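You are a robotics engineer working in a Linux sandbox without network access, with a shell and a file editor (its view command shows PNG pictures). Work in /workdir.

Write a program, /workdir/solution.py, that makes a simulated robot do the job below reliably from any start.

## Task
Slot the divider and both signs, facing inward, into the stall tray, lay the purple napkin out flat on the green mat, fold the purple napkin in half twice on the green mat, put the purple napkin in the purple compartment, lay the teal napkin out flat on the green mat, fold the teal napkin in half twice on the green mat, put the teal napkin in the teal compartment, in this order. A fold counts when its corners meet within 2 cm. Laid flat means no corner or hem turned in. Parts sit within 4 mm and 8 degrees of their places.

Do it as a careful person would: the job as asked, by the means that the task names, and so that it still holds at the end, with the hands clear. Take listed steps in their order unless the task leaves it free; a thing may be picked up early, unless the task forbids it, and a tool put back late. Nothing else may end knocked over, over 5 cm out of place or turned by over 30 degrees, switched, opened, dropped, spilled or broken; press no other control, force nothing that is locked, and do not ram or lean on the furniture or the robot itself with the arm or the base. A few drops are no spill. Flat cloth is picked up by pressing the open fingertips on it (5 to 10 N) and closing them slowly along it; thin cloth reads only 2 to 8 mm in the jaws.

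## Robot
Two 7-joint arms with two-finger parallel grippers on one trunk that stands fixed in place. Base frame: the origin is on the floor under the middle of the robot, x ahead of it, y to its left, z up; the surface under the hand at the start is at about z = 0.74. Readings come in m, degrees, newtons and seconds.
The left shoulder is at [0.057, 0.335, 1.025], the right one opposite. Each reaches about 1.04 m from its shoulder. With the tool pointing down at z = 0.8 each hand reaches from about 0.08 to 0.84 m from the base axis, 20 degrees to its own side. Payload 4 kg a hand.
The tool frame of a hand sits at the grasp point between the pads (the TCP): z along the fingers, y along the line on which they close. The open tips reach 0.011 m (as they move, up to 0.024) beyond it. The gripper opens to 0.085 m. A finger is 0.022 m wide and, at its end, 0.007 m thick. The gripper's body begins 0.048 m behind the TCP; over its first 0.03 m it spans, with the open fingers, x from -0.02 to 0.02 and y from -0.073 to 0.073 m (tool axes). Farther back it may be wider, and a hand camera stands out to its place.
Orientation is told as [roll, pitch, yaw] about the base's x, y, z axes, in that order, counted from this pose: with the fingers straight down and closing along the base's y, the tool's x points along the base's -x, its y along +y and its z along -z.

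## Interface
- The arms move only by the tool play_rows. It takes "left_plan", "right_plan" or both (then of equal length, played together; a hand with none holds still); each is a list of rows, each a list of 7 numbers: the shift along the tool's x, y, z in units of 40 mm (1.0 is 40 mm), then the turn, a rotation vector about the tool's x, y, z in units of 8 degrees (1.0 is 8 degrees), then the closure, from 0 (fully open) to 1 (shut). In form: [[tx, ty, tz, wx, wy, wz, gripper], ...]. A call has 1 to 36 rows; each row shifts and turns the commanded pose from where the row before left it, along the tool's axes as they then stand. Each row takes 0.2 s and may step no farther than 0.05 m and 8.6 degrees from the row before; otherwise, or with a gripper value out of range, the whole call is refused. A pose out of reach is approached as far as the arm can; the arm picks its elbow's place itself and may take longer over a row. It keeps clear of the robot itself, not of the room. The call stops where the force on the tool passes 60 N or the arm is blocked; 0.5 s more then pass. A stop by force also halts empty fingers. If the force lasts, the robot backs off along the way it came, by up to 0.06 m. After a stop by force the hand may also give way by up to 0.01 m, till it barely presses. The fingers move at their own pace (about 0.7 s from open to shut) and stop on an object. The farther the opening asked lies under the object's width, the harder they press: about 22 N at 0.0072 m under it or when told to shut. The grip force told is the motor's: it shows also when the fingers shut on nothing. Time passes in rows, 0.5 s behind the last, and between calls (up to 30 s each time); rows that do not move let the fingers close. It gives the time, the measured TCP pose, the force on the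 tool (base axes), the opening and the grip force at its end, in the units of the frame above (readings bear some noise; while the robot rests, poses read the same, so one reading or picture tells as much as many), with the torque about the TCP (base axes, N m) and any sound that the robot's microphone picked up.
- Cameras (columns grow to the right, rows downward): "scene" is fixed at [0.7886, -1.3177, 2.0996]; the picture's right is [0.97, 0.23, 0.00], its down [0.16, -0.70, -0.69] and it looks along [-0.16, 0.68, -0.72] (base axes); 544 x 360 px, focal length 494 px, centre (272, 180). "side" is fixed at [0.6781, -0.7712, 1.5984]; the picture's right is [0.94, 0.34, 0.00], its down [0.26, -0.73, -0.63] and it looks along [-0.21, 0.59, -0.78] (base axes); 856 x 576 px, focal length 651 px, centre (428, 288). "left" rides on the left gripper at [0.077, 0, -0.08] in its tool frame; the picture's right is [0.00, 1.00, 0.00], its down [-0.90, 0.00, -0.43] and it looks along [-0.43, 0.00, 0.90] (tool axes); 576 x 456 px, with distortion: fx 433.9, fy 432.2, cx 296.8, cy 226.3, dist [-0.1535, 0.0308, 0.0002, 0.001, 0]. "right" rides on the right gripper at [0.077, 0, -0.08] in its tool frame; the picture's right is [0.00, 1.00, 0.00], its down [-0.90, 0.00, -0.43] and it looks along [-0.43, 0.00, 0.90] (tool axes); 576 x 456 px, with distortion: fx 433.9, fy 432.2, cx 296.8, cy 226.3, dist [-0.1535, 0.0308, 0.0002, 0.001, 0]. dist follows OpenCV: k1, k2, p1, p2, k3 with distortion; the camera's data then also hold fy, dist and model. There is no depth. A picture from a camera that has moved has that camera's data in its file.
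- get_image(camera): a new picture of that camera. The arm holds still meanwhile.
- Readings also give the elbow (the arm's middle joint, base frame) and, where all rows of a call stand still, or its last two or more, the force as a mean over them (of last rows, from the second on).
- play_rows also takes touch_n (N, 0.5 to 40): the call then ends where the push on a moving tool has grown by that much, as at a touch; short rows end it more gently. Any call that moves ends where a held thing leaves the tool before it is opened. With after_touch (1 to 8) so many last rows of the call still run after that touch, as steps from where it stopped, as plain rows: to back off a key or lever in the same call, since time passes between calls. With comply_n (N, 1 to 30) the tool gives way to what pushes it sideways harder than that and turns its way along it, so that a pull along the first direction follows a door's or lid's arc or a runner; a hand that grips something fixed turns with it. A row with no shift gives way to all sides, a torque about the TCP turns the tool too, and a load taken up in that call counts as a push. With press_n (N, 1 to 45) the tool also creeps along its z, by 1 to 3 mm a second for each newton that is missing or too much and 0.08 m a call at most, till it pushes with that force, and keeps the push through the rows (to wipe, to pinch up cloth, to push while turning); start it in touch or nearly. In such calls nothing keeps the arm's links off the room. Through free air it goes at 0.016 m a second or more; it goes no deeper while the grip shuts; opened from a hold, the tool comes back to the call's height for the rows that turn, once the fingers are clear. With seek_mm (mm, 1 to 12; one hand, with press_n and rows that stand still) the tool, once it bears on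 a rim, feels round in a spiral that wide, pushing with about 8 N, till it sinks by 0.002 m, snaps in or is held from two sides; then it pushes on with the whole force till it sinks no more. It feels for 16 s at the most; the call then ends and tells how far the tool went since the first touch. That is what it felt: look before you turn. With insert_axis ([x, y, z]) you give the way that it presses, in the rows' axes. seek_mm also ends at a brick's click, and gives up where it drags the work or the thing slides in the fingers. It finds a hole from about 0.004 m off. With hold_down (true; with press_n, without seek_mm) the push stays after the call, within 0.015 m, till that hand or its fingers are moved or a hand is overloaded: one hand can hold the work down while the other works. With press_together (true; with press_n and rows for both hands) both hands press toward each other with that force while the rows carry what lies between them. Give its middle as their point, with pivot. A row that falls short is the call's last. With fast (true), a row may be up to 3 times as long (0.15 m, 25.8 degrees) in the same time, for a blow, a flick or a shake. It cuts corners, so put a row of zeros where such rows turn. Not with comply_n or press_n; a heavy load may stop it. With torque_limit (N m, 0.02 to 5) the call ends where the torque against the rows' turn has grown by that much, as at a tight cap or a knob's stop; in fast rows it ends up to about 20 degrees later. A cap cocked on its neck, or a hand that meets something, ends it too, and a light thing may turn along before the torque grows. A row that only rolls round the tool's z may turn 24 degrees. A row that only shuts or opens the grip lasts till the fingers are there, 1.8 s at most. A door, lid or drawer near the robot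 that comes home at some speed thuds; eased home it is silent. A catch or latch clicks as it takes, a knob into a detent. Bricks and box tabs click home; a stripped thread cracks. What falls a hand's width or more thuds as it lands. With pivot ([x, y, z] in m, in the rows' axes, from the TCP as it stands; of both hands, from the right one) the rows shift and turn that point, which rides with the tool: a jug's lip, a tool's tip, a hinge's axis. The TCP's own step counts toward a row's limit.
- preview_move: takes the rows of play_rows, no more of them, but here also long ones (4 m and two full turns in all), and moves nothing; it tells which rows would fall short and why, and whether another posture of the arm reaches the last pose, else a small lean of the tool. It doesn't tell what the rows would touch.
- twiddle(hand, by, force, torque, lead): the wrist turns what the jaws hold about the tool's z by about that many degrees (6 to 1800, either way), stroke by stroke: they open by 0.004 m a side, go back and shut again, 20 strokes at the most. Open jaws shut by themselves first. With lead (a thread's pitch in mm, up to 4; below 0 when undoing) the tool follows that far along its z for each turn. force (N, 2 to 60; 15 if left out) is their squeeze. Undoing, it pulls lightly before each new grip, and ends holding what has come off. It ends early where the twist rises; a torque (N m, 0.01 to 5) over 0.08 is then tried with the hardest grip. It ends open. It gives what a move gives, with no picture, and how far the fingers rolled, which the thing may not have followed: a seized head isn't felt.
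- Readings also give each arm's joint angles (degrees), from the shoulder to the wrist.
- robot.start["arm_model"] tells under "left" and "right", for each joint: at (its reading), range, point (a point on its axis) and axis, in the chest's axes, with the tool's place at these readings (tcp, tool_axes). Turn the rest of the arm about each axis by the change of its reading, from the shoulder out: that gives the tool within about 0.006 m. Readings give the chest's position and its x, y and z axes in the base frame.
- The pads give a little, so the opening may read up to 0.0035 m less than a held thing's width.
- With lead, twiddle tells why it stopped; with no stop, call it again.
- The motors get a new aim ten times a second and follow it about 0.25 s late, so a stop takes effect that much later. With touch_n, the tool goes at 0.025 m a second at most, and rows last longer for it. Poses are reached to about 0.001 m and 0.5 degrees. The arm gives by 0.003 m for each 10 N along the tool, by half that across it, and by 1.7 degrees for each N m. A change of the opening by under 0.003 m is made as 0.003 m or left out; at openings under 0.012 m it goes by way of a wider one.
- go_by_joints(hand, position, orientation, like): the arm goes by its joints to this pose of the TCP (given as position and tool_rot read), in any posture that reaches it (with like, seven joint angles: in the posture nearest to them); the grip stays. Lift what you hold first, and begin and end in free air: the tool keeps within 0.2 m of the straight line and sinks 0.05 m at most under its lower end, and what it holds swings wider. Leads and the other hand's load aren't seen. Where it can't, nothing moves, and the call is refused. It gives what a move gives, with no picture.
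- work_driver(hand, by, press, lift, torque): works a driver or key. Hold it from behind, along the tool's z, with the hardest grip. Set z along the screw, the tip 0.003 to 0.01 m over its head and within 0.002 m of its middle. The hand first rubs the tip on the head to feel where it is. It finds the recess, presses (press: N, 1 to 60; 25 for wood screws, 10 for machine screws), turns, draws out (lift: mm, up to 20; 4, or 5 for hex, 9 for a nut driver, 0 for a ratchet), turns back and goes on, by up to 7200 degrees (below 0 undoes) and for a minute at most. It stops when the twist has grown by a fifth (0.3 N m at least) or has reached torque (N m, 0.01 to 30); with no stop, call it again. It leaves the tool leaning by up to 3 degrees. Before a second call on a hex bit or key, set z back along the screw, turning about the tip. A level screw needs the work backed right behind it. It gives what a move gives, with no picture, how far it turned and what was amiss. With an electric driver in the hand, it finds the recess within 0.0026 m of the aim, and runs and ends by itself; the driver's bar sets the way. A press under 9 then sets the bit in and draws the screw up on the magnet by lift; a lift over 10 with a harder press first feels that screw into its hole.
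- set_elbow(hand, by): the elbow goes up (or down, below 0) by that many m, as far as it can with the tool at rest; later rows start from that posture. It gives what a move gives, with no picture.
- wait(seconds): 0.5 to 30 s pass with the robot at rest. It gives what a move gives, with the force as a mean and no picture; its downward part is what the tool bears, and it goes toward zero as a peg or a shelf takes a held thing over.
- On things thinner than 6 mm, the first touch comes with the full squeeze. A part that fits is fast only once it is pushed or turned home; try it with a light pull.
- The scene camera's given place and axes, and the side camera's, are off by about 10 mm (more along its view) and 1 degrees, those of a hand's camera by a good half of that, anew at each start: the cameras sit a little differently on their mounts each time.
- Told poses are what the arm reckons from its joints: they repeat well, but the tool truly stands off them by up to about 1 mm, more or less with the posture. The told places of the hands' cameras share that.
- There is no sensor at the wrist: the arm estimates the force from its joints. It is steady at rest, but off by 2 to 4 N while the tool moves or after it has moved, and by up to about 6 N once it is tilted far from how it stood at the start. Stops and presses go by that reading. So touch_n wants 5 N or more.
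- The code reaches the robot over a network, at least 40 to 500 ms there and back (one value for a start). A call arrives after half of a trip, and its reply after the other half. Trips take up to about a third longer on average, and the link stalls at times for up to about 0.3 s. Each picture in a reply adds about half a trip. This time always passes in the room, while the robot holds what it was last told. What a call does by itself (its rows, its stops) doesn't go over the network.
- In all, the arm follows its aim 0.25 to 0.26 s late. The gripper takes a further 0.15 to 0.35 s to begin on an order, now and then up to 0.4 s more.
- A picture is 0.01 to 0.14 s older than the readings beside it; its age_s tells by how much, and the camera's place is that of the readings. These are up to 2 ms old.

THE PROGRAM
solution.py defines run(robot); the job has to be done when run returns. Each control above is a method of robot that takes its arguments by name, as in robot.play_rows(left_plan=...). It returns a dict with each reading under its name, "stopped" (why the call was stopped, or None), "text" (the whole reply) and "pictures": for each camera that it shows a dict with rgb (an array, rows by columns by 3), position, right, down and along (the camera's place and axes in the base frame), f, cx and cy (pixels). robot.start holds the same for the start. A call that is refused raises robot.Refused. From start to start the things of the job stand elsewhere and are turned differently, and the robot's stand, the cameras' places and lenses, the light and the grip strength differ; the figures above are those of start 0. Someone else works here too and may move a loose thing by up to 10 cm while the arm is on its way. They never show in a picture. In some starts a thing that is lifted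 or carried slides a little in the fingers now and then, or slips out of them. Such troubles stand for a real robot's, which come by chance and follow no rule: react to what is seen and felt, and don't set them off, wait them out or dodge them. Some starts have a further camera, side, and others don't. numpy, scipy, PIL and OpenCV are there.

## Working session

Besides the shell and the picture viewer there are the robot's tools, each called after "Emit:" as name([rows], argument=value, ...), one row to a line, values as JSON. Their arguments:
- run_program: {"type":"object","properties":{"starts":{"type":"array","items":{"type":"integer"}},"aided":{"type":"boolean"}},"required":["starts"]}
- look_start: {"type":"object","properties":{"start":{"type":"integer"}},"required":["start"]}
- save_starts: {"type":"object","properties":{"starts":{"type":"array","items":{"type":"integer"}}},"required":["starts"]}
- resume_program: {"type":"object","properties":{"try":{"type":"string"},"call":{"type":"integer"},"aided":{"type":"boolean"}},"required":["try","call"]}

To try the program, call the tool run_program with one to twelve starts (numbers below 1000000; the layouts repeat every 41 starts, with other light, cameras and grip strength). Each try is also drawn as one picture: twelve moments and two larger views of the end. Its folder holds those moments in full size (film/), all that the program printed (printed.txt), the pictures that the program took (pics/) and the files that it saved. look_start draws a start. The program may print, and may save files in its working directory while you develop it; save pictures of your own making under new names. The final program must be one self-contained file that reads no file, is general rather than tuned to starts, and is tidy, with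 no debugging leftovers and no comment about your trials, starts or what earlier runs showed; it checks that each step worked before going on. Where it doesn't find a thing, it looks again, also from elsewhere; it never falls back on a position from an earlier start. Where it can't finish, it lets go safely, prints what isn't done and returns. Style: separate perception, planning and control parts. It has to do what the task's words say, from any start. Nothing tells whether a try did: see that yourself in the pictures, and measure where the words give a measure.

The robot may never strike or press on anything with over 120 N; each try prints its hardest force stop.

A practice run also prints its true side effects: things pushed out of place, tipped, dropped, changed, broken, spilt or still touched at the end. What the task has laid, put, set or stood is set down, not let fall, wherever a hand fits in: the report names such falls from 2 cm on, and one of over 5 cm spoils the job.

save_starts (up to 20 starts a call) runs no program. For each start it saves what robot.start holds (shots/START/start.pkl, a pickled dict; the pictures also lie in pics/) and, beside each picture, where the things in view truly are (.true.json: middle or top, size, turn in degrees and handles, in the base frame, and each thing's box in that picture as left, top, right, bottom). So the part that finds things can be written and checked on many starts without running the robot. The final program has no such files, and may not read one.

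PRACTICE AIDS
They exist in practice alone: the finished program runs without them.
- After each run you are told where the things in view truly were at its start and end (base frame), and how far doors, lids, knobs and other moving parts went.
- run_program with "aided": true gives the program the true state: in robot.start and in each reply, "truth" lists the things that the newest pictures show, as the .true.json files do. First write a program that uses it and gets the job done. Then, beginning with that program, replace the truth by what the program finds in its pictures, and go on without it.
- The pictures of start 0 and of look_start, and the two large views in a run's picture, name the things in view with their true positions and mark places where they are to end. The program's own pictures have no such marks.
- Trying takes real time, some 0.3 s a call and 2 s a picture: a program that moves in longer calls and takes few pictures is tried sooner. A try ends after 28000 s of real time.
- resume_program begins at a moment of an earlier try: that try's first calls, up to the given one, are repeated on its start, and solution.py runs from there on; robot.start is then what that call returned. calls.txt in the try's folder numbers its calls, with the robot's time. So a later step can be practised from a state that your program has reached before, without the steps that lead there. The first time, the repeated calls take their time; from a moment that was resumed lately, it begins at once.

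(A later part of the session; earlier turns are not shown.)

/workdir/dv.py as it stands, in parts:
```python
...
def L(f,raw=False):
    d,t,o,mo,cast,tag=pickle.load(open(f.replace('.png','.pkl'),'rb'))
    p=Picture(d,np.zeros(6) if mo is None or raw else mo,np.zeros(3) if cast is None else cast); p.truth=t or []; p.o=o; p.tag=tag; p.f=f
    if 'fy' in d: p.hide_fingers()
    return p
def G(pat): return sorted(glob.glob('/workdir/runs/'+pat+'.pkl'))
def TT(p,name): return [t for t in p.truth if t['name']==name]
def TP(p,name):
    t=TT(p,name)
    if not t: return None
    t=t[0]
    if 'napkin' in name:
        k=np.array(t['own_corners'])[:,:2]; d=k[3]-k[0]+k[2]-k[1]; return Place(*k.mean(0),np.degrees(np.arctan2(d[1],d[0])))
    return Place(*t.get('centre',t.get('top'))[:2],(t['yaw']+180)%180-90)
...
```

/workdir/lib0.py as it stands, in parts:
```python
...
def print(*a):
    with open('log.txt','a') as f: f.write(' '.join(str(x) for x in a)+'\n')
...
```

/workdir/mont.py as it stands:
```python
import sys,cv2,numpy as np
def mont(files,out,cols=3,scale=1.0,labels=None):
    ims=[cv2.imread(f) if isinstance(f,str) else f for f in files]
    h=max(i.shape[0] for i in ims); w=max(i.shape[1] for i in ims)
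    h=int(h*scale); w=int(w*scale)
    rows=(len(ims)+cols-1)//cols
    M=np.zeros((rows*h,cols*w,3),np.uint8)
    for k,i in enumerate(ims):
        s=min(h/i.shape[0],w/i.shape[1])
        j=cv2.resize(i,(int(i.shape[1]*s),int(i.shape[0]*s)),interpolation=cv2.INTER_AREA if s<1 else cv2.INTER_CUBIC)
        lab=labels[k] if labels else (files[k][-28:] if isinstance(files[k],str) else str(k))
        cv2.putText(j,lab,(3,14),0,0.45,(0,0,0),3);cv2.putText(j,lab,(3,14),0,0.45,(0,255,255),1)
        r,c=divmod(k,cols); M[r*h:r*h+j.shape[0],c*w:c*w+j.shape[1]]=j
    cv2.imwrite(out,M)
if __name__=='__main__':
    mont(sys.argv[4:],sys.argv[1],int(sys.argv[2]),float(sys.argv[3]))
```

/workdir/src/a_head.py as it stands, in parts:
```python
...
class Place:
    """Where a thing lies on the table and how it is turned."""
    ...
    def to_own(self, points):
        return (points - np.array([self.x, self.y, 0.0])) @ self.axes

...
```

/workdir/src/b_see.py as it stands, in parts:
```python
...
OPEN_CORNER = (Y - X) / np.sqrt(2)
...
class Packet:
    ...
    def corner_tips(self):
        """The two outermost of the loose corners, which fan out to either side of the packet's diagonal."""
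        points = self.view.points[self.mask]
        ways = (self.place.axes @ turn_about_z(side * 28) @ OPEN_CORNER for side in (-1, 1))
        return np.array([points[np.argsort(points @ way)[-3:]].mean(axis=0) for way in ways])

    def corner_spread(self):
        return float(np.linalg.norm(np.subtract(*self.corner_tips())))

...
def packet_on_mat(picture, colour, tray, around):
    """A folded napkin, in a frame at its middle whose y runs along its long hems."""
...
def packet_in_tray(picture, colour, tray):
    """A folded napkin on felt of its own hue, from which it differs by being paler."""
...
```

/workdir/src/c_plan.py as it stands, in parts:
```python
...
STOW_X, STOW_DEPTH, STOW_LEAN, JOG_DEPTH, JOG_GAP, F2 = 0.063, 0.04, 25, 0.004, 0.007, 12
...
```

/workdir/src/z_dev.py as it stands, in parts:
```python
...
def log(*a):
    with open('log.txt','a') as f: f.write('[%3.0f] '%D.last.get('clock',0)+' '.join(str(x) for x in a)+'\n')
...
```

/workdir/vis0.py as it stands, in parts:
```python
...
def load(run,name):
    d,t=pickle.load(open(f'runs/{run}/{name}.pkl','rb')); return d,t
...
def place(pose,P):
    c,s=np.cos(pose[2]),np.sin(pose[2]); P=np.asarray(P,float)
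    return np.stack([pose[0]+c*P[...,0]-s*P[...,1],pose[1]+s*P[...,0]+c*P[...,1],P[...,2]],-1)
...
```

Emit:
run_program(starts=[1,2,3,4,5,6,7,8,13,15,18,37], aided=true)

```text
start 1: the program ran to its end; ended at 436 s after 182 calls; force stops 0; side effects: none; picture: runs/034_start1/film.png
truly, at the start (base frame, m): plywood divider middle [0.662, -0.141, 0.767], turned -115.0 degrees; stall sign middle [0.643, -0.079, 0.776], turned -115.0 degrees; stall sign middle [0.602, -0.166, 0.776], turned -115.0 degrees; purple napkin middle [0.37, 0.29, 0.74], its own corners [[0.23, 0.43, 0.74], [0.23, 0.15, 0.74], [0.51, 0.15, 0.74], [0.51, 0.43, 0.74]], 100% lying open; green mat top [0.4, -0.035, 0.74], turned -90.0 degrees; purple compartment top [0.33, -0.37, 0.745], turned -90.0 degrees; teal napkin middle [0.67, 0.29, 0.74], its own corners [[0.53, 0.43, 0.74], [0.53, 0.15, 0.74], [0.81, 0.15, 0.74], [0.81, 0.43, 0.74]], 100% lying open; teal compartment top [0.521, -0.37, 0.745], turned -90.0 degrees; sign block middle [0.642, -0.132, 0.75], turned -115.0 degrees; stall tray middle [0.435, -0.37, 0.757], turned -90.0 degrees
truly, at the end (base frame, m): plywood divider middle [0.662, -0.141, 0.767], turned -115.0 degrees; stall sign middle [0.643, -0.079, 0.776], turned -115.0 degrees; stall sign middle [0.602, -0.166, 0.776], turned -115.0 degrees; purple napkin middle [0.343, -0.38, 0.749], its own corners [[0.277, -0.324, 0.747], [0.278, -0.319, 0.745], [0.275, -0.316, 0.746], [0.276, -0.322, 0.746]], 22% lying open; green mat top [0.4, -0.035, 0.74], turned -90.0 degrees; purple compartment top [0.331, -0.37, 0.745], turned -90.0 degrees; teal napkin middle [0.528, -0.371, 0.751], its own corners [[0.467, -0.318, 0.75], [0.466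, -0.325, 0.745], [0.477, -0.307, 0.745], [0.473, -0.318, 0.751]], 19% lying open; teal compartment top [0.522, -0.37, 0.745], turned -90.0 degrees; stall tray middle [0.435, -0.37, 0.757], turned -90.0 degrees

start 2: the program ran to its end; ended at 477 s after 212 calls; force stops 0; side effects: none; picture: runs/034_start2/film.png
truly, at the start (base frame, m): plywood divider middle [0.657, -0.111, 0.767], turned -81.0 degrees; stall sign middle [0.606, -0.07, 0.776], turned -81.0 degrees; stall sign middle [0.62, -0.165, 0.776], turned -81.0 degrees; purple napkin middle [0.37, 0.29, 0.74], its own corners [[0.23, 0.43, 0.74], [0.23, 0.15, 0.74], [0.51, 0.15, 0.74], [0.51, 0.43, 0.74]], 100% lying open; green mat top [0.4, -0.035, 0.74], turned -90.0 degrees; purple compartment top [0.331, -0.37, 0.745], turned -90.0 degrees; teal napkin middle [0.67, 0.29, 0.74], its own corners [[0.53, 0.43, 0.74], [0.53, 0.15, 0.74], [0.81, 0.15, 0.74], [0.81, 0.43, 0.74]], 100% lying open; teal compartment top [0.522, -0.37, 0.745], turned -90.0 degrees; stall tray middle [0.435, -0.37, 0.757], turned -90.0 degrees; sign block middle [0.635, -0.115, 0.75], turned -81.0 degrees
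truly, at the end (base frame, m): plywood divider middle [0.657, -0.111, 0.767], turned -81.0 degrees; stall sign middle [0.606, -0.07, 0.776], turned -81.0 degrees; stall sign middle [0.62, -0.165, 0.776], turned -81.0 degrees; purple napkin middle [0.345, -0.384, 0.752], its own corners [[0.278, -0.333, 0.745], [0.296, -0.332, 0.748], [0.282, -0.322, 0.751], [0.281, -0.328, 0.748]], 20% lying open; purple compartment top [0.331, -0.37, 0.745], turned -90.0 degrees; teal napkin middle [0.53, -0.374, 0.75], its own corners [[0.472, -0.323, 0.745], [0.473, -0.329, 0.745], [0.476, -0.32, 0.745], [0.476, -0.32, 0.746]], 19% lying open; teal compartment top [0.522, -0.37, 0.745], turned -90.0 degrees; stall tray middle [0.435, -0.37, 0.757], turned -90.0 degrees

start 3: the program ran to its end; ended at 402 s after 174 calls; force stops 0; side effects: none; picture: runs/034_start3/film.png
truly, at the start (base frame, m): plywood divider middle [0.665, -0.106, 0.767], turned -82.0 degrees; stall sign middle [0.614, -0.065, 0.776], turned -82.0 degrees; stall sign middle [0.628, -0.16, 0.776], turned -82.0 degrees; purple napkin middle [0.37, 0.29, 0.74], its own corners [[0.23, 0.43, 0.74], [0.23, 0.15, 0.74], [0.51, 0.15, 0.74], [0.51, 0.43, 0.74]], 100% lying open; green mat top [0.4, -0.035, 0.74], turned -90.0 degrees; purple compartment top [0.331, -0.37, 0.745], turned -90.0 degrees; teal napkin middle [0.67, 0.29, 0.74], its own corners [[0.53, 0.43, 0.74], [0.53, 0.15, 0.74], [0.81, 0.15, 0.74], [0.81, 0.43, 0.74]], 100% lying open; teal compartment top [0.522, -0.37, 0.745], turned -90.0 degrees; stall tray middle [0.435, -0.37, 0.757], turned -90.0 degrees; sign block middle [0.643, -0.109, 0.75], turned -82.0 degrees
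truly, at the end (base frame, m): plywood divider middle [0.665, -0.106, 0.767], turned -82.0 degrees; stall sign middle [0.614, -0.065, 0.776], turned -82.0 degrees; stall sign middle [0.628, -0.16, 0.776], turned -82.0 degrees; purple napkin middle [0.339, -0.38, 0.75], its own corners [[0.262, -0.345, 0.748], [0.274, -0.333, 0.745], [0.265, -0.327, 0.747], [0.274, -0.333, 0.749]], 21% lying open; green mat top [0.4, -0.035, 0.74], turned -90.0 degrees; purple compartment top [0.331, -0.37, 0.745], turned -90.0 degrees; teal napkin middle [0.532, -0.378, 0.751], its own corners [[0.465, -0.328, 0.761], [0.468, -0.325, 0.755], [0.463, -0.32, 0.755], [0.469, -0.325, 0.76]], 22% lying open; teal compartment top [0.522, -0.37, 0.745], turned -90.0 degrees; stall tray middle [0.435, -0.37, 0.757], turned -90.0 degrees

start 4: the program ran to its end; ended at 485 s after 204 calls; force stops 0; side effects: none; picture: runs/034_start4/film.png
truly, at the start (base frame, m): plywood divider middle [0.662, 0.003, 0.767], turned -88.0 degrees; stall sign middle [0.617, 0.05, 0.776], turned -88.0 degrees; stall sign middle [0.619, -0.046, 0.776], turned -88.0 degrees; purple napkin middle [0.37, 0.39, 0.74], its own corners [[0.23, 0.53, 0.74], [0.23, 0.25, 0.74], [0.51, 0.25, 0.74], [0.51, 0.53, 0.74]], 100% lying open; green mat top [0.4, 0.065, 0.74], turned -90.0 degrees; purple compartment top [0.33, -0.27, 0.745], turned -90.0 degrees; teal napkin middle [0.67, 0.39, 0.74], its own corners [[0.53, 0.53, 0.74], [0.53, 0.25, 0.74], [0.81, 0.25, 0.74], [0.81, 0.53, 0.74]], 100% lying open; teal compartment top [0.521, -0.27, 0.745], turned -90.0 degrees; sign block middle [0.64, 0.003, 0.75], turned -88.0 degrees; stall tray middle [0.435, -0.27, 0.757], turned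 -90.0 degrees
truly, at the end (base frame, m): plywood divider middle [0.662, 0.003, 0.767], turned -88.0 degrees; stall sign middle [0.617, 0.05, 0.776], turned -88.0 degrees; stall sign middle [0.619, -0.046, 0.776], turned -88.0 degrees; purple napkin middle [0.338, -0.281, 0.75], its own corners [[0.264, -0.236, 0.754], [0.272, -0.232, 0.746], [0.268, -0.231, 0.753], [0.275, -0.236, 0.75]], 21% lying open; green mat top [0.4, 0.065, 0.74], turned -90.0 degrees; purple compartment top [0.331, -0.27, 0.745], turned -90.0 degrees; teal napkin middle [0.523, -0.262, 0.751], its own corners [[0.472, -0.209, 0.745], [0.482, -0.23, 0.746], [0.466, -0.211, 0.747], [0.485, -0.204, 0.747]], 18% lying open; teal compartment top [0.522, -0.27, 0.745], turned -90.0 degrees; stall tray middle [0.435, -0.27, 0.757], turned -90.0 degrees

start 5: the program ran to its end; ended at 401 s after 182 calls; force stops 0; side effects: none; picture: runs/034_start5/film.png
truly, at the start (base frame, m): plywood divider middle [0.711, -0.045, 0.767], turned -85.0 degrees; stall sign middle [0.663, -0.002, 0.776], turned -85.0 degrees; stall sign middle [0.671, -0.097, 0.776], turned -85.0 degrees; purple napkin middle [0.42, 0.34, 0.74], its own corners [[0.28, 0.48, 0.74], [0.28, 0.2, 0.74], [0.56, 0.2, 0.74], [0.56, 0.48, 0.74]], 100% lying open; green mat top [0.45, 0.015, 0.74], turned -90.0 degrees; purple compartment top [0.38, -0.32, 0.745], turned -90.0 degrees; teal napkin middle [0.72, 0.34, 0.74], its own corners [[0.58, 0.48, 0.74], [0.58, 0.2, 0.74], [0.86, 0.2, 0.74], [0.86, 0.48, 0.74]], 100% lying open; teal compartment top [0.571, -0.32, 0.745], turned -90.0 degrees; sign block middle [0.689, -0.047, 0.75], turned -85.0 degrees; stall tray middle [0.485, -0.32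, 0.757], turned -90.0 degrees
truly, at the end (base frame, m): plywood divider middle [0.711, -0.045, 0.767], turned -85.0 degrees; stall sign middle [0.663, -0.002, 0.776], turned -85.0 degrees; stall sign middle [0.671, -0.097, 0.776], turned -85.0 degrees; purple napkin middle [0.389, -0.329, 0.751], its own corners [[0.33, -0.278, 0.749], [0.334, -0.279, 0.747], [0.327, -0.272, 0.748], [0.332, -0.281, 0.752]], 18% lying open; green mat top [0.45, 0.015, 0.74], turned -90.0 degrees; purple compartment top [0.38, -0.32, 0.745], turned -90.0 degrees; teal napkin middle [0.581, -0.331, 0.75], its own corners [[0.513, -0.281, 0.753], [0.52, -0.279, 0.747], [0.514, -0.275, 0.75], [0.519, -0.282, 0.751]], 21% lying open; teal compartment top [0.571, -0.32, 0.745], turned -90.0 degrees; stall tray middle [0.485, -0.32, 0.757], turned -90.0 degrees

start 6: the program ran to its end; ended at 428 s after 199 calls; force stops 0; side effects: none; picture: runs/034_start6/film.png
truly, at the start (base frame, m): plywood divider middle [0.662, -0.104, 0.767], turned -91.0 degrees; stall sign middle [0.619, -0.055, 0.776], turned -91.0 degrees; stall sign middle [0.617, -0.151, 0.776], turned -91.0 degrees; purple napkin middle [0.37, 0.29, 0.74], its own corners [[0.23, 0.43, 0.74], [0.23, 0.15, 0.74], [0.51, 0.15, 0.74], [0.51, 0.43, 0.74]], 100% lying open; green mat top [0.4, -0.035, 0.74], turned -90.0 degrees; purple compartment top [0.331, -0.37, 0.745], turned -90.0 degrees; teal napkin middle [0.67, 0.29, 0.74], its own corners [[0.53, 0.43, 0.74], [0.53, 0.15, 0.74], [0.81, 0.15, 0.74], [0.81, 0.43, 0.74]], 100% lying open; teal compartment top [0.522, -0.37, 0.745], turned -90.0 degrees; stall tray middle [0.435, -0.37, 0.757], turned -90.0 degrees; sign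 block middle [0.64, -0.103, 0.75], turned -91.0 degrees
truly, at the end (base frame, m): plywood divider middle [0.662, -0.104, 0.767], turned -91.0 degrees; stall sign middle [0.619, -0.055, 0.776], turned -91.0 degrees; stall sign middle [0.617, -0.151, 0.776], turned -91.0 degrees; purple napkin middle [0.338, -0.374, 0.75], its own corners [[0.265, -0.335, 0.753], [0.272, -0.331, 0.745], [0.266, -0.327, 0.749], [0.27, -0.333, 0.746]], 20% lying open; green mat top [0.4, -0.035, 0.74], turned -90.0 degrees; purple compartment top [0.331, -0.37, 0.745], turned -90.0 degrees; teal napkin middle [0.52, -0.36, 0.755], its own corners [[0.464, -0.326, 0.763], [0.487, -0.317, 0.747], [0.482, -0.301, 0.745], [0.479, -0.312, 0.753]], 16% lying open; teal compartment top [0.522, -0.37, 0.745], turned -90.0 degrees; stall tray middle [0.435, -0.37, 0.757], turned -90.0 degrees

start 7: the program ran to its end; ended at 597 s after 223 calls; force stops 0; side effects: none; picture: runs/034_start7/film.png
truly, at the start (base frame, m): plywood divider middle [0.657, -0.096, 0.767], turned -82.0 degrees; stall sign middle [0.607, -0.054, 0.776], turned -82.0 degrees; stall sign middle [0.62, -0.149, 0.776], turned -82.0 degrees; purple napkin middle [0.37, 0.29, 0.74], its own corners [[0.23, 0.43, 0.74], [0.23, 0.15, 0.74], [0.51, 0.15, 0.74], [0.51, 0.43, 0.74]], 100% lying open; green mat top [0.4, -0.035, 0.74], turned -90.0 degrees; purple compartment top [0.33, -0.37, 0.745], turned -90.0 degrees; teal napkin middle [0.67, 0.29, 0.74], its own corners [[0.53, 0.43, 0.74], [0.53, 0.15, 0.74], [0.81, 0.15, 0.74], [0.81, 0.43, 0.74]], 100% lying open; teal compartment top [0.521, -0.37, 0.745], turned -90.0 degrees; sign block middle [0.635, -0.099, 0.75], turned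 -82.0 degrees; stall tray middle [0.435, -0.37, 0.757], turned -90.0 degrees
truly, at the end (base frame, m): plywood divider middle [0.657, -0.096, 0.767], turned -82.0 degrees; stall sign middle [0.607, -0.054, 0.776], turned -82.0 degrees; stall sign middle [0.62, -0.149, 0.776], turned -82.0 degrees; purple napkin middle [0.342, -0.377, 0.751], its own corners [[0.277, -0.333, 0.745], [0.287, -0.326, 0.745], [0.28, -0.315, 0.748], [0.279, -0.321, 0.746]], 21% lying open; green mat top [0.4, -0.035, 0.74], turned -90.0 degrees; purple compartment top [0.331, -0.37, 0.745], turned -90.0 degrees; teal napkin middle [0.529, -0.368, 0.751], its own corners [[0.465, -0.324, 0.748], [0.478, -0.329, 0.745], [0.472, -0.32, 0.747], [0.474, -0.334, 0.749]], 18% lying open; teal compartment top [0.522, -0.37, 0.745], turned -90.0 degrees; stall tray middle [0.435, -0.37, 0.757], turned -90.0 degrees

start 8: the program ran to its end; ended at 446 s after 209 calls; force stops 0; side effects: none; picture: runs/034_start8/film.png
truly, at the start (base frame, m): plywood divider middle [0.715, -0.056, 0.767], turned -96.0 degrees; stall sign middle [0.676, -0.003, 0.776], turned -96.0 degrees; stall sign middle [0.666, -0.099, 0.776], turned -96.0 degrees; purple napkin middle [0.42, 0.34, 0.74], its own corners [[0.28, 0.48, 0.74], [0.28, 0.2, 0.74], [0.56, 0.2, 0.74], [0.56, 0.48, 0.74]], 100% lying open; green mat top [0.45, 0.015, 0.74], turned -90.0 degrees; purple compartment top [0.381, -0.32, 0.745], turned -90.0 degrees; teal napkin middle [0.72, 0.34, 0.74], its own corners [[0.58, 0.48, 0.74], [0.58, 0.2, 0.74], [0.86, 0.2, 0.74], [0.86, 0.48, 0.74]], 100% lying open; teal compartment top [0.572, -0.32, 0.745], turned -90.0 degrees; stall tray middle [0.485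, -0.32, 0.757], turned -90.0 degrees; sign block middle [0.693, -0.054, 0.75], turned -96.0 degrees
truly, at the end (base frame, m): plywood divider middle [0.715, -0.056, 0.767], turned -96.0 degrees; stall sign middle [0.676, -0.003, 0.776], turned -96.0 degrees; stall sign middle [0.666, -0.099, 0.776], turned -96.0 degrees; purple napkin middle [0.391, -0.328, 0.752], its own corners [[0.327, -0.275, 0.752], [0.339, -0.282, 0.752], [0.329, -0.273, 0.752], [0.334, -0.278, 0.758]], 20% lying open; green mat top [0.45, 0.015, 0.74], turned -90.0 degrees; purple compartment top [0.381, -0.32, 0.745], turned -90.0 degrees; teal napkin middle [0.583, -0.319, 0.752], its own corners [[0.527, -0.267, 0.759], [0.537, -0.266, 0.746], [0.533, -0.26, 0.75], [0.535, -0.268, 0.757]], 18% lying open; teal compartment top [0.572, -0.32, 0.745], turned -90.0 degrees; stall tray middle [0.485, -0.32, 0.757], turned -90.0 degrees

start 13: the program ran to its end; ended at 359 s after 168 calls; force stops 0; side effects: none; picture: runs/034_start13/film.png
truly, at the start (base frame, m): plywood divider middle [0.667, -0.008, 0.767], turned -96.0 degrees; stall sign middle [0.628, 0.044, 0.776], turned -96.0 degrees; stall sign middle [0.619, -0.051, 0.776], turned -96.0 degrees; purple napkin middle [0.37, 0.39, 0.74], its own corners [[0.23, 0.53, 0.74], [0.23, 0.25, 0.74], [0.51, 0.25, 0.74], [0.51, 0.53, 0.74]], 100% lying open; green mat top [0.4, 0.065, 0.74], turned -90.0 degrees; purple compartment top [0.33, -0.27, 0.745], turned -90.0 degrees; teal napkin middle [0.67, 0.39, 0.74], its own corners [[0.53, 0.53, 0.74], [0.53, 0.25, 0.74], [0.81, 0.25, 0.74], [0.81, 0.53, 0.74]], 100% lying open; teal compartment top [0.521, -0.27, 0.745], turned -90.0 degrees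; stall tray middle [0.435, -0.27, 0.757], turned -90.0 degrees; sign block middle [0.645, -0.006, 0.75], turned -96.0 degrees
truly, at the end (base frame, m): plywood divider middle [0.667, -0.008, 0.767], turned -96.0 degrees; stall sign middle [0.628, 0.044, 0.776], turned -96.0 degrees; stall sign middle [0.619, -0.051, 0.776], turned -96.0 degrees; purple napkin middle [0.339, -0.279, 0.75], its own corners [[0.265, -0.237, 0.751], [0.273, -0.234, 0.745], [0.267, -0.226, 0.746], [0.277, -0.23, 0.748]], 21% lying open; green mat top [0.4, 0.065, 0.74], turned -90.0 degrees; purple compartment top [0.331, -0.27, 0.745], turned -90.0 degrees; teal napkin middle [0.532, -0.282, 0.75], its own corners [[0.463, -0.23, 0.747], [0.465, -0.225, 0.745], [0.462, -0.222, 0.746], [0.468, -0.222, 0.746]], 21% lying open; teal compartment top [0.522, -0.27, 0.745], turned -90.0 degrees; stall tray middle [0.435, -0.27, 0.757], turned -90.0 degrees

start 15: the program ran to its end; ended at 431 s after 190 calls; force stops 0; side effects: none; picture: runs/034_start15/film.png
truly, at the start (base frame, m): plywood divider middle [0.663, -0.05, 0.767], turned -104.0 degrees; stall sign middle [0.631, 0.007, 0.776], turned -104.0 degrees; stall sign middle [0.609, -0.087, 0.776], turned -104.0 degrees; purple napkin middle [0.37, 0.34, 0.74], its own corners [[0.23, 0.48, 0.74], [0.23, 0.2, 0.74], [0.51, 0.2, 0.74], [0.51, 0.48, 0.74]], 100% lying open; green mat top [0.4, 0.015, 0.74], turned -90.0 degrees; purple compartment top [0.331, -0.32, 0.745], turned -90.0 degrees; teal napkin middle [0.67, 0.34, 0.74], its own corners [[0.53, 0.48, 0.74], [0.53, 0.2, 0.74], [0.81, 0.2, 0.74], [0.81, 0.48, 0.74]], 100% lying open; teal compartment top [0.522, -0.32, 0.745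], turned -90.0 degrees; sign block middle [0.641, -0.045, 0.75], turned -104.0 degrees; stall tray middle [0.435, -0.32, 0.757], turned -90.0 degrees
truly, at the end (base frame, m): plywood divider middle [0.663, -0.05, 0.767], turned -104.0 degrees; stall sign middle [0.631, 0.007, 0.776], turned -104.0 degrees; stall sign middle [0.609, -0.087, 0.776], turned -104.0 degrees; purple napkin middle [0.343, -0.329, 0.75], its own corners [[0.277, -0.28, 0.746], [0.284, -0.274, 0.745], [0.275, -0.268, 0.746], [0.28, -0.276, 0.749]], 22% lying open; green mat top [0.4, 0.015, 0.74], turned -90.0 degrees; purple compartment top [0.331, -0.32, 0.745], turned -90.0 degrees; teal napkin middle [0.526, -0.327, 0.752], its own corners [[0.458, -0.29, 0.748], [0.464, -0.28, 0.746], [0.458, -0.276, 0.749], [0.462, -0.283, 0.749]], 20% lying open; teal compartment top [0.522, -0.32, 0.745], turned -90.0 degrees; stall tray middle [0.435, -0.32, 0.757], turned -90.0 degrees

start 18: the program ran to its end; ended at 456 s after 210 calls; force stops 0; side effects: none; picture: runs/034_start18/film.png
truly, at the start (base frame, m): plywood divider middle [0.712, 0.155, 0.767], turned -90.0 degrees; stall sign middle [0.668, 0.203, 0.776], turned -90.0 degrees; stall sign middle [0.668, 0.107, 0.776], turned -90.0 degrees; purple napkin middle [0.42, 0.54, 0.74], its own corners [[0.28, 0.68, 0.74], [0.28, 0.4, 0.74], [0.56, 0.4, 0.74], [0.56, 0.68, 0.74]], 100% lying open; green mat top [0.45, 0.215, 0.74], turned -90.0 degrees; purple compartment top [0.381, -0.12, 0.745], turned -90.0 degrees; teal napkin middle [0.72, 0.54, 0.74], its own corners [[0.58, 0.68, 0.74], [0.58, 0.4, 0.74], [0.86, 0.4, 0.74], [0.86, 0.68, 0.74]], 100% lying open; teal compartment top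 [0.572, -0.12, 0.745], turned -90.0 degrees; stall tray middle [0.485, -0.12, 0.757], turned -90.0 degrees
truly, at the end (base frame, m): plywood divider middle [0.712, 0.155, 0.767], turned -90.0 degrees; stall sign middle [0.668, 0.203, 0.776], turned -90.0 degrees; stall sign middle [0.668, 0.107, 0.776], turned -90.0 degrees; purple napkin middle [0.386, -0.129, 0.752], its own corners [[0.328, -0.073, 0.753], [0.337, -0.079, 0.745], [0.334, -0.071, 0.754], [0.343, -0.073, 0.754]], 18% lying open; green mat top [0.45, 0.215, 0.74], turned -90.0 degrees; purple compartment top [0.381, -0.12, 0.745], turned -90.0 degrees; teal napkin middle [0.577, -0.126, 0.752], its own corners [[0.519, -0.074, 0.747], [0.519, -0.091, 0.745], [0.525, -0.072, 0.747], [0.523, -0.075, 0.747]], 17% lying open; teal compartment top [0.572, -0.12, 0.745], turned -90.0 degrees

start 37: the program ran to its end; ended at 391 s after 168 calls; force stops 0; side effects: none; picture: runs/034_start37/film.png
truly, at the start (base frame, m): plywood divider middle [0.662, -0.095, 0.767], turned -90.0 degrees; stall sign middle [0.618, -0.047, 0.776], turned -90.0 degrees; stall sign middle [0.618, -0.143, 0.776], turned -90.0 degrees; purple napkin middle [0.37, 0.29, 0.74], its own corners [[0.23, 0.43, 0.74], [0.23, 0.15, 0.74], [0.51, 0.15, 0.74], [0.51, 0.43, 0.74]], 100% lying open; green mat top [0.4, -0.035, 0.74], turned -90.0 degrees; purple compartment top [0.331, -0.37, 0.745], turned -90.0 degrees; teal napkin middle [0.67, 0.29, 0.74], its own corners [[0.53, 0.43, 0.74], [0.53, 0.15, 0.74], [0.81, 0.15, 0.74], [0.81, 0.43, 0.74]], 100% lying open; teal compartment top [0.522, -0.37, 0.745], turned -90.0 degrees; stall tray middle [0.435, -0.37, 0.757], turned -90.0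 degrees; sign block middle [0.64, -0.095, 0.75], turned -90.0 degrees
truly, at the end (base frame, m): plywood divider middle [0.662, -0.095, 0.767], turned -90.0 degrees; stall sign middle [0.618, -0.047, 0.776], turned -90.0 degrees; stall sign middle [0.618, -0.143, 0.776], turned -90.0 degrees; purple napkin middle [0.338, -0.375, 0.75], its own corners [[0.27, -0.329, 0.747], [0.274, -0.327, 0.745], [0.269, -0.329, 0.745], [0.275, -0.322, 0.747]], 21% lying open; green mat top [0.4, -0.035, 0.74], turned -90.0 degrees; purple compartment top [0.331, -0.37, 0.745], turned -90.0 degrees; teal napkin middle [0.534, -0.379, 0.751], its own corners [[0.462, -0.328, 0.747], [0.472, -0.318, 0.745], [0.464, -0.317, 0.746], [0.47, -0.319, 0.746]], 22% lying open; teal compartment top [0.522, -0.37, 0.745], turned -90.0 degrees; stall tray middle [0.435, -0.37, 0.757], turned -90.0 degrees
```

```bash
cd /workdir && python cl.py
```

```text
a f12 j2 s1p w1.7,2.0 F1 7 | w2.0 G6[3] | w2.0 G9[1]
a f12 j2 s7p w1.7,1.9 F1 6 | w1.9 G17[18] >60 G11[1] | w1.9 G26[30](-9,-13,7)(7,0,5)(1,10,8)(0,3,5) !REACH 98 ['press_on_table', 'pinch'] .6, -136.8] right_elbow >60 G18[1]
a f12 j7 s15p w1.6,1.6 F1 1 | w2.0 G11[13] >60 G9[2] | w2.0 G12[1]
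a f12 j7 s4p w1.5,1.5 F1 2 | w2.5 G9[12] >60 G10[1] | w1.9 G12[6]
a f20 j2 s2t w2.0,2.0 F1 5 | w2.0 G15[18] >60 G6[17] >60 G7[14] >60 G6[34] !TROUBLE the teal napkin's corners do not meet | w2.0 G8[60] >60 G9[3]
a f20 j2 s8t w1.4,1.4 F1 1 | w2.5 G17[17] !stop 163 stopped in row 7 (right hand): the held thing left  >60 G20[1] | w2.2 G16[49] >60 G15[35] >60 G18[8] !stop 203 stopped in row 12 (right hand): the held thing left >60 G16[80] !TROUBLE the teal napkin's corners do not meet
a f20 j7 s18t w2.0,2.0 F1 2 | w2.0 G13[10] >60 G12[1] | w2.0 G28[24](-14,-12,16)(6,2,5)(3,4,8)(2,5,8) >60 G10[96] >60 G19[2]
a f20 j7 s5t w2.0,2.0 F1 2 | w2.4 G12[13] >60 G10[7] | w2.0 G9[3]
b f12 j2 s1t w1.7,2.0 F1 3 | w2.5 G10[12] >60 G9[9] >60 G8[4] | w2.0 G10[35] >60 G21[1](-3,-1,10)(-4,-8,5)(6,10,5)(2,-1,11)
b f12 j2 s7t w1.9,1.9 F1 1 | w1.9 G11[15] !stop 162 stopped in row 4 (right hand): the held thing left  >60 G5[12] >60 G6[11] >60 G9[39] !TROUBLE the teal napkin's corners do not meet | w1.9 G10[45] >60 G22[103](-13,-5,5)(7,-1,6)(3,7,12)(1,-1,16) >46 G25[23](-14,1,8)(5,-2,5)(2,10,6)(8,-8,8) >60 G14[96] !TROUBLE the teal napkin does not lie folded in half !TROUBLE the teal napkin's corners do not meet
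b f12 j7 s15t w2.0,2.0 F1 3 | w2.0 G10[13] >60 G9[19] >60 G11[9] >60 G9[3] | w2.0 G14[1]
b f12 j7 s4t w1.5,1.5 F1 1 | w1.9 G16[13] >60 G8[3] | w1.5 G20[44] >60 G24[97](-12,-5,8)(11,-1,7)(-6,5,8)(6,1,9) >60 G20[75] >37 G26[6](-4,4,5)(5,-16,6)(-10,2,7)(8,9,7)
b f20 j2 s13p w1.6,2.0 F1 2 | w2.0 G8[9] >60 G12[2] | G13[1] w2.0 G14[6]
b f20 j2 s3p w2.0,1.5 F1 3 | w2.5 G9[11] >60 G7[1] | w2.5 G18[2]
b f20 j7 s37p w1.9,1.9 F1 5 | w1.9 G14[18] >60 G5[1] | w1.9 G9[12] !REACH 98 ['press_on_table', 'pinch'] 8, -135.7] right_elbow: !TROUBLE the right hand does not get to where it is sent
b f20 j7 s6p w2.1,1.6 F1 3 | w2.3 G10[13] >60 G11[5] | w2.1 G11[4]
c f12 j2 s2p w2.0,1.6 F1 3 | w2.0 G22[18](-9,-5,1)(12,1,0)(1,4,0)(-4,0,1) >60 G14[1] | w2.0 G18[22] !REACH 101 ['press_on_table', 'pinch'] 9, -135.2] right_elbow !TROUBLE the right hand does not get to where it is sent
c f12 j2 s8p w1.4,1.4 F1 2 | w2.5 G20[12] !stop 77 stopped in row 4 (right hand): the held thing left t >60 G11[6] | w2.2 G16[9] >60 G13[1]
c f12 j7 s18p w1.6,1.6 F1 1 | w2.0 G17[14] !stop 80 stopped in row 13 (right hand): the held thing left  >60 G16[24] >60 G17[74] >60 G14[4] | w2.0 G15[5] !TROUBLE the purple napkin does not lie folded in half
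c f12 j7 s5p w1.6,1.6 F1 2 | w2.0 G12[14] >60 G11[5] | w2.0 G16[20] >60 G10[2]
c f20 j2 s13t w1.6,2.0 F1 5 | w2.0 G5[4] | w2.0 G9[1]
c f20 j2 s3t w1.5,2.0 F1 2 | w2.0 G14[17] >60 G7[3] | w2.0 G10[1]
c f20 j7 s37t w1.9,2.4 F1 3 | w1.9 G7[7] | w1.9 G14[6]
c f20 j7 s6t w1.6,1.6 F1 2 | w2.1 G14[16] >60 G12[5] | w2.1 G95[86](-35,-39,5)(-13,-19,5)(21,28,5)(28,30,14) >60 G63[60](-26,-25,5)(0,-11,8)(16,21,9)(11,15,13) >60 G27[89](-11,-9,6)(3,-8,7)(4,12,6)(2,5,9) >60 G35[55](-13,-12,23)(8,-3,7)(4,13,5)(1,2,13) !TROUBLE the teal napkin's corners do not meet
```

```bash
cd /workdir
cat > t_pk.py <<'E'
from dv import *
def gap(k): return np.linalg.norm(k[:,None]-k[None],axis=2).max()
U=np.array([1,1,0])/2**.5; ims=[]; runs=sys.argv[1] if len(sys.argv)>1 else '034'
for kind,fs in (('tray',G(runs+'*/*ri_put_away*')+G(runs+'*/*gather')+G(runs+'*/*look_in_tray')),('mat',G(runs+'*/*ri_look_at_packet')+G(runs+'*/*look_on_mat'))):
    R=[]; last=None
    for f in fs:
        p=L(f); c=p.tag.split()[0]; tray=TP(p,'stall tray') or Place(0,-2); t=TT(p,c+' napkin')
        if not t: continue
        k=np.array(t[0]['own_corners'])
        if gap(k)>0.06 or (last is not None and np.allclose(k,last,atol=0.0015)): continue
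        last=k
        try: pk=packet_in_tray(p,c,tray) if kind=='tray' else packet_on_mat(p,c,tray,Place(*(k.mean(0)[:2]+[0.06,-0.06])))
        except Trouble as e: print(f,e); continue
        tips=pk.corner_tips(); u=k@U; 
        r=[pk.corner_spread(),gap(k),tips.mean(0)@U-(u.max()+u.min())/2,tips.mean(0)@OPEN_CORNER-(k@OPEN_CORNER).mean()]
        R.append(np.array(r)*1000)
        if (abs(r[2])>0.008 or r[0]-r[1]>0.005 or r[0]-r[1]<-0.016) and len(ims)<24:
            v=pk.view; im=np.clip(np.exp(v.log[...,::-1])-15,0,255).astype(np.uint8); z=1.5; im=cv2.resize(im,None,fx=z,fy=z)
            def px(q): o=v.place.to_own(q); return int((o[1]-v.ys[0])*1000*z+1),int((o[0]-v.xs[0])*1000*z+1)
            cv2.drawContours(im,[(q*z).astype(np.int32) for q in cv2.findContours(pk.mask.astype(np.uint8),0,1)[0]],0,(0,255,255),1)
            for q in k: cv2.circle(im,px(q),2,(0,0,255),-1)
            for q in tips: cv2.circle(im,px(q),4,(255,0,0),1)
            a,b=px(k.mean(0)); im=cv2.copyMakeBorder(im,250,250,250,250,0)[b+195:b+455,a+50:a+310].copy(); cv2.putText(im,f[14:30]+' %d/%d'%(r[0]*1000,r[1]*1000),(2,12),0,0.45,(255,255,255)); ims.append(im)
    R=np.array(R); print(kind,len(R),'mean',R.mean(0),'sd',R.std(0),'p2/98',np.percentile(R[:,2:],[2,98],axis=0).T.ravel())
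    for lo,hi in((0,10),(10,15),(15,20),(20,25),(25,35),(35,60)):
        m=(R[:,1]>=lo)&(R[:,1]<hi)
        if m.any(): print('  true',lo,hi,m.sum(),'seen',np.percentile(R[m,0],[0,10,50,90,100]))
ims+=[ims[0]*0]*(-len(ims)%6); cv2.imwrite('v/a.png',np.vstack([np.hstack(ims[i:i+6]) for i in range(0,len(ims),6)]))
E
python t_pk.py; grep -h REACH runs/034*/log.txt; python - <<'E'
import pickle,glob
for s in ('7','37','2'):
    f=sorted(glob.glob(f'/workdir/runs/034_start{s}/*look_in_tray.pkl'))[0]; o=pickle.load(open(f,'rb'))[2]; print(o['right_joint angles'],o['right_position'],o['right_elbow'])
E
sed -n 95,101p runs/034_start37/calls.txt | cut -c1-260
```

```text
tray 41 mean [29.8 16.6  8.4 -3.4] sd [33.5  6.4 14.6  8.1] p2/98 [-16.   44.7 -20.2   6.7]
  true 0 10 6 seen [ 1.4  1.8  2.6 34.8 57.9]
  true 10 15 13 seen [ 1.4  1.6  5.3 84.6 97.5]
  true 15 20 11 seen [ 1.4  1.4  8.1 46.1 80.6]
  true 20 25 5 seen [  7.   22.3  73.4 101.9 104.9]
  true 25 35 5 seen [ 6.6 13.6 29.7 84.9 87.2]
  true 35 60 1 seen [48.2 48.2 48.2 48.2 48.2]
mat 54 mean [12.4 11.6  0.4 -0. ] sd [15.3  4.1  6.7  5.1] p2/98 [-7.7 14.8 -6.4  5.2]
  true 0 10 21 seen [ 1.4  2.4  9.2 20.1 39.1]
  true 10 15 23 seen [ 1.4  1.4  9.5 15.4 17.7]
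  true 15 20 7 seen [ 14.2  14.8  18.   57.2 107.7]
  true 20 25 3 seen [ 1.4  3.4 11.6 16.5 17.7]
[224]    REACH 101 ['press_on_table', 'pinch'] 9, -135.2] right_elbow: [0.285, -0.6199, 1.2301] right hand out of reach, approached as far as the arm can: row 2 (row 2: joint 4 at its end (1 is at the shoulder); short by 0.011 m and 0.0 degrees) r
[231]    REACH 98 ['press_on_table', 'pinch'] 8, -135.7] right_elbow: [0.2871, -0.6178, 1.232] right hand out of reach, approached as far as the arm can: row 2 (row 2: joint 4 at its end (1 is at the shoulder); short by 0.011 m and 0.0 degrees) r
[247]    REACH 98 ['press_on_table', 'pinch'] .6, -136.8] right_elbow: [0.299, -0.626, 1.2049] right hand out of reach, approached as far as the arm can: row 3 (row 3: joint 4 at its end (1 is at the shoulder); short by 0.011 m and 0.0 degrees) r
[2.5, 6.6, 12.0, 127.1, -1.8, 46.3, 10.4] [0.3362, -0.3695, 0.9165] [0.1101, -0.3329, 1.4431]
[4.9, 6.9, 14.7, 126.7, -2.3, 46.4, 11.3] [0.3389, -0.37, 0.9169] [0.1119, -0.3308, 1.4422]
[-2.1, 7.1, 6.9, 126.5, -1.0, 46.6, 9.7] [0.3372, -0.3698, 0.9162] [0.1119, -0.3371, 1.4419]
95 222.4 s play_rows
96 222.6 s get_image
97 226.5 s play_rows
98 230.8 s play_rows
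99 231.0 s get_image
100 234.2 s play_rows
101 237.1 s play_rows
```

View /workdir/v/a.png

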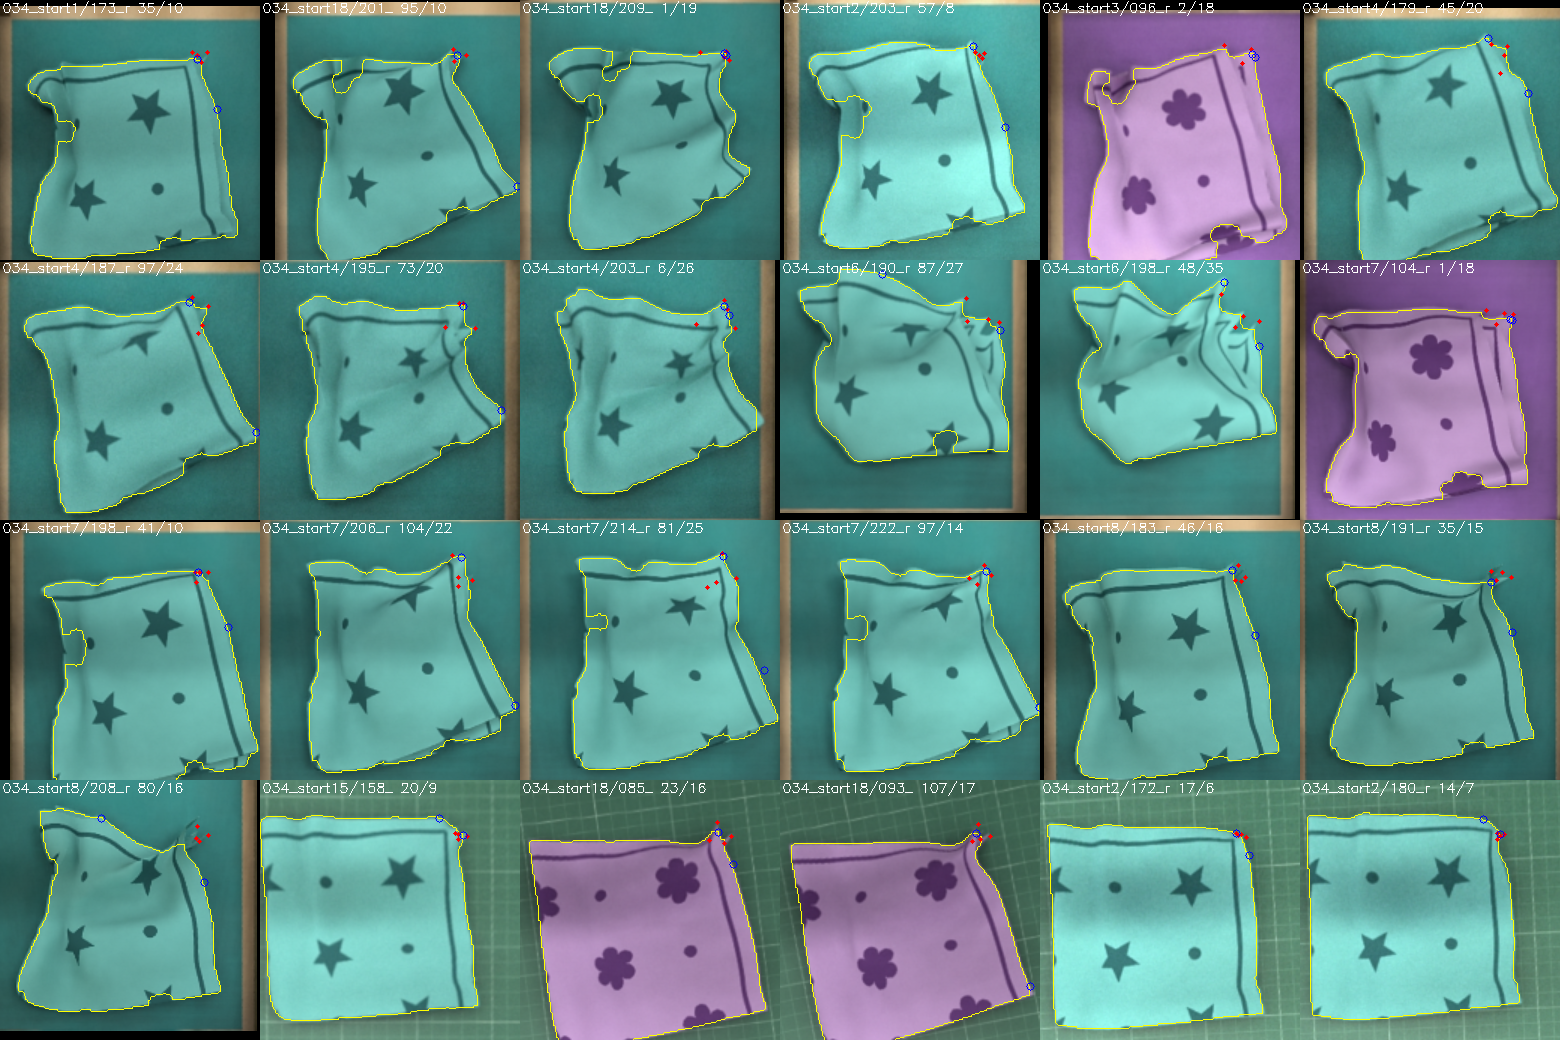

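```bash
cd /workdir && python - <<'E'
import pickle,numpy as np
from scipy.spatial.transform import Rotation as R
np.set_printoptions(suppress=True,precision=4,linewidth=200)
s=pickle.load(open('shots/0/start.pkl','rb')); m=s['arm_model']['right']
print(m.keys()); J=m['joints'] if 'joints' in m else None
for j in J: print(j)
print(m['tcp'],m['tool_axes'])
def fk(q):
    pts=[np.array(j['point']) for j in J]+[np.array(m['tcp'])]; ax=[np.array(j['axis']) for j in J]; T=np.array(m['tool_axes'])
    for i,j in enumerate(J):
        r=R.from_rotvec(ax[i]*np.radians(q[i]-j['at'])).as_matrix()
        for k in range(i+1,8): pts[k]=pts[i]+r@(pts[k]-pts[i])
        for k in range(i+1,7): ax[k]=r@ax[k]
        T=(r@T.T).T
    return np.array(pts),np.array(ax),T
for q4 in (0,90,127,135,140,J[3]['range'][1]):
    p,a,T=fk([0,10,0,q4,0,170-q4,0]); w=p[7]-0.31*T[2]; print(q4,p[7]+[0,0,1.025],T[2],np.linalg.norm(w-[0.06,-0.335,0]))
E
```

```text
dict_keys(['at', 'range', 'point', 'axis', 'slides', 'tcp', 'tool_axes'])Traceback (most recent call last):
  File "<stdin>", line 6, in <module>
TypeError: 'NoneType' object is not iterable
```

```bash
cd /workdir && cat > fk.py <<'E'
import pickle,numpy as np
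from scipy.spatial.transform import Rotation as R
np.set_printoptions(suppress=True,precision=4,linewidth=200)
S=pickle.load(open('/workdir/shots/0/start.pkl','rb'))['arm_model']
def fk(q,h='right'):
    m=S[h]; pts=[np.array(p) for p in m['point']]+[np.array(m['tcp'])]; ax=[np.array(a) for a in m['axis']]; T=np.array(m['tool_axes'])
    for i in range(7):
        r=R.from_rotvec(ax[i]*np.radians(q[i]-m['at'][i])).as_matrix()
        for k in range(i+1,8): pts[k]=pts[i]+r@(pts[k]-pts[i])
        for k in range(i+1,7): ax[k]=r@ax[k]
        T=(r@T.T).T
    return np.array(pts)+[0,0,1.025],np.array(ax),T
if __name__=='__main__':
  print(S['right']['range']); print(fk([0,0,0,0,0,0,0])[0])
  for q4 in (0,90,127,135,140,S['right']['range'][3][1]):
    p,a,T=fk([0,10,0,q4,0,170-q4,0]); w=p[7]-0.31*T[2]; print(q4,p[7],T[2],np.linalg.norm(w-[0.06,-0.335,1.025]))
E
python fk.py
```

```text
[[-175.0, 175.0], [-126.0, 126.0], [-175.0, 175.0], [2.0, 145.0], [-175.0, 175.0], [-117.0, 117.0], [-175.0, 175.0]]
[[ 0.06   -0.33    0.8966]
 [ 0.06   -0.3354  1.025 ]
 [ 0.06   -0.3417  1.2353]
 [ 0.06   -0.3354  1.4457]
 [ 0.06   -0.329   1.6541]
 [ 0.0601 -0.3288  1.76  ]
 [ 0.0601 -0.3286  1.9274]
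 [ 0.0601 -0.3286  2.0695]]
0 [ 0.1876 -0.3286  1.4394] [-0. -0. -1.] 0.7355535940931084
90 [ 0.4426 -0.3285  1.0752] [-0. -0. -1.] 0.5255010693707826
127 [ 0.3474 -0.3285  0.8999] [-0. -0. -1.] 0.34178549648162426
135 [ 0.3133 -0.3285  0.8723] [-0.  0. -1.] 0.2982386018568455
140 [ 0.2902 -0.3285  0.8576] [-0.  0. -1.] 0.2708257118221466
145.0 [ 0.2658 -0.3285  0.8449] [-0.  0. -1.] 0.2434976072923321
```

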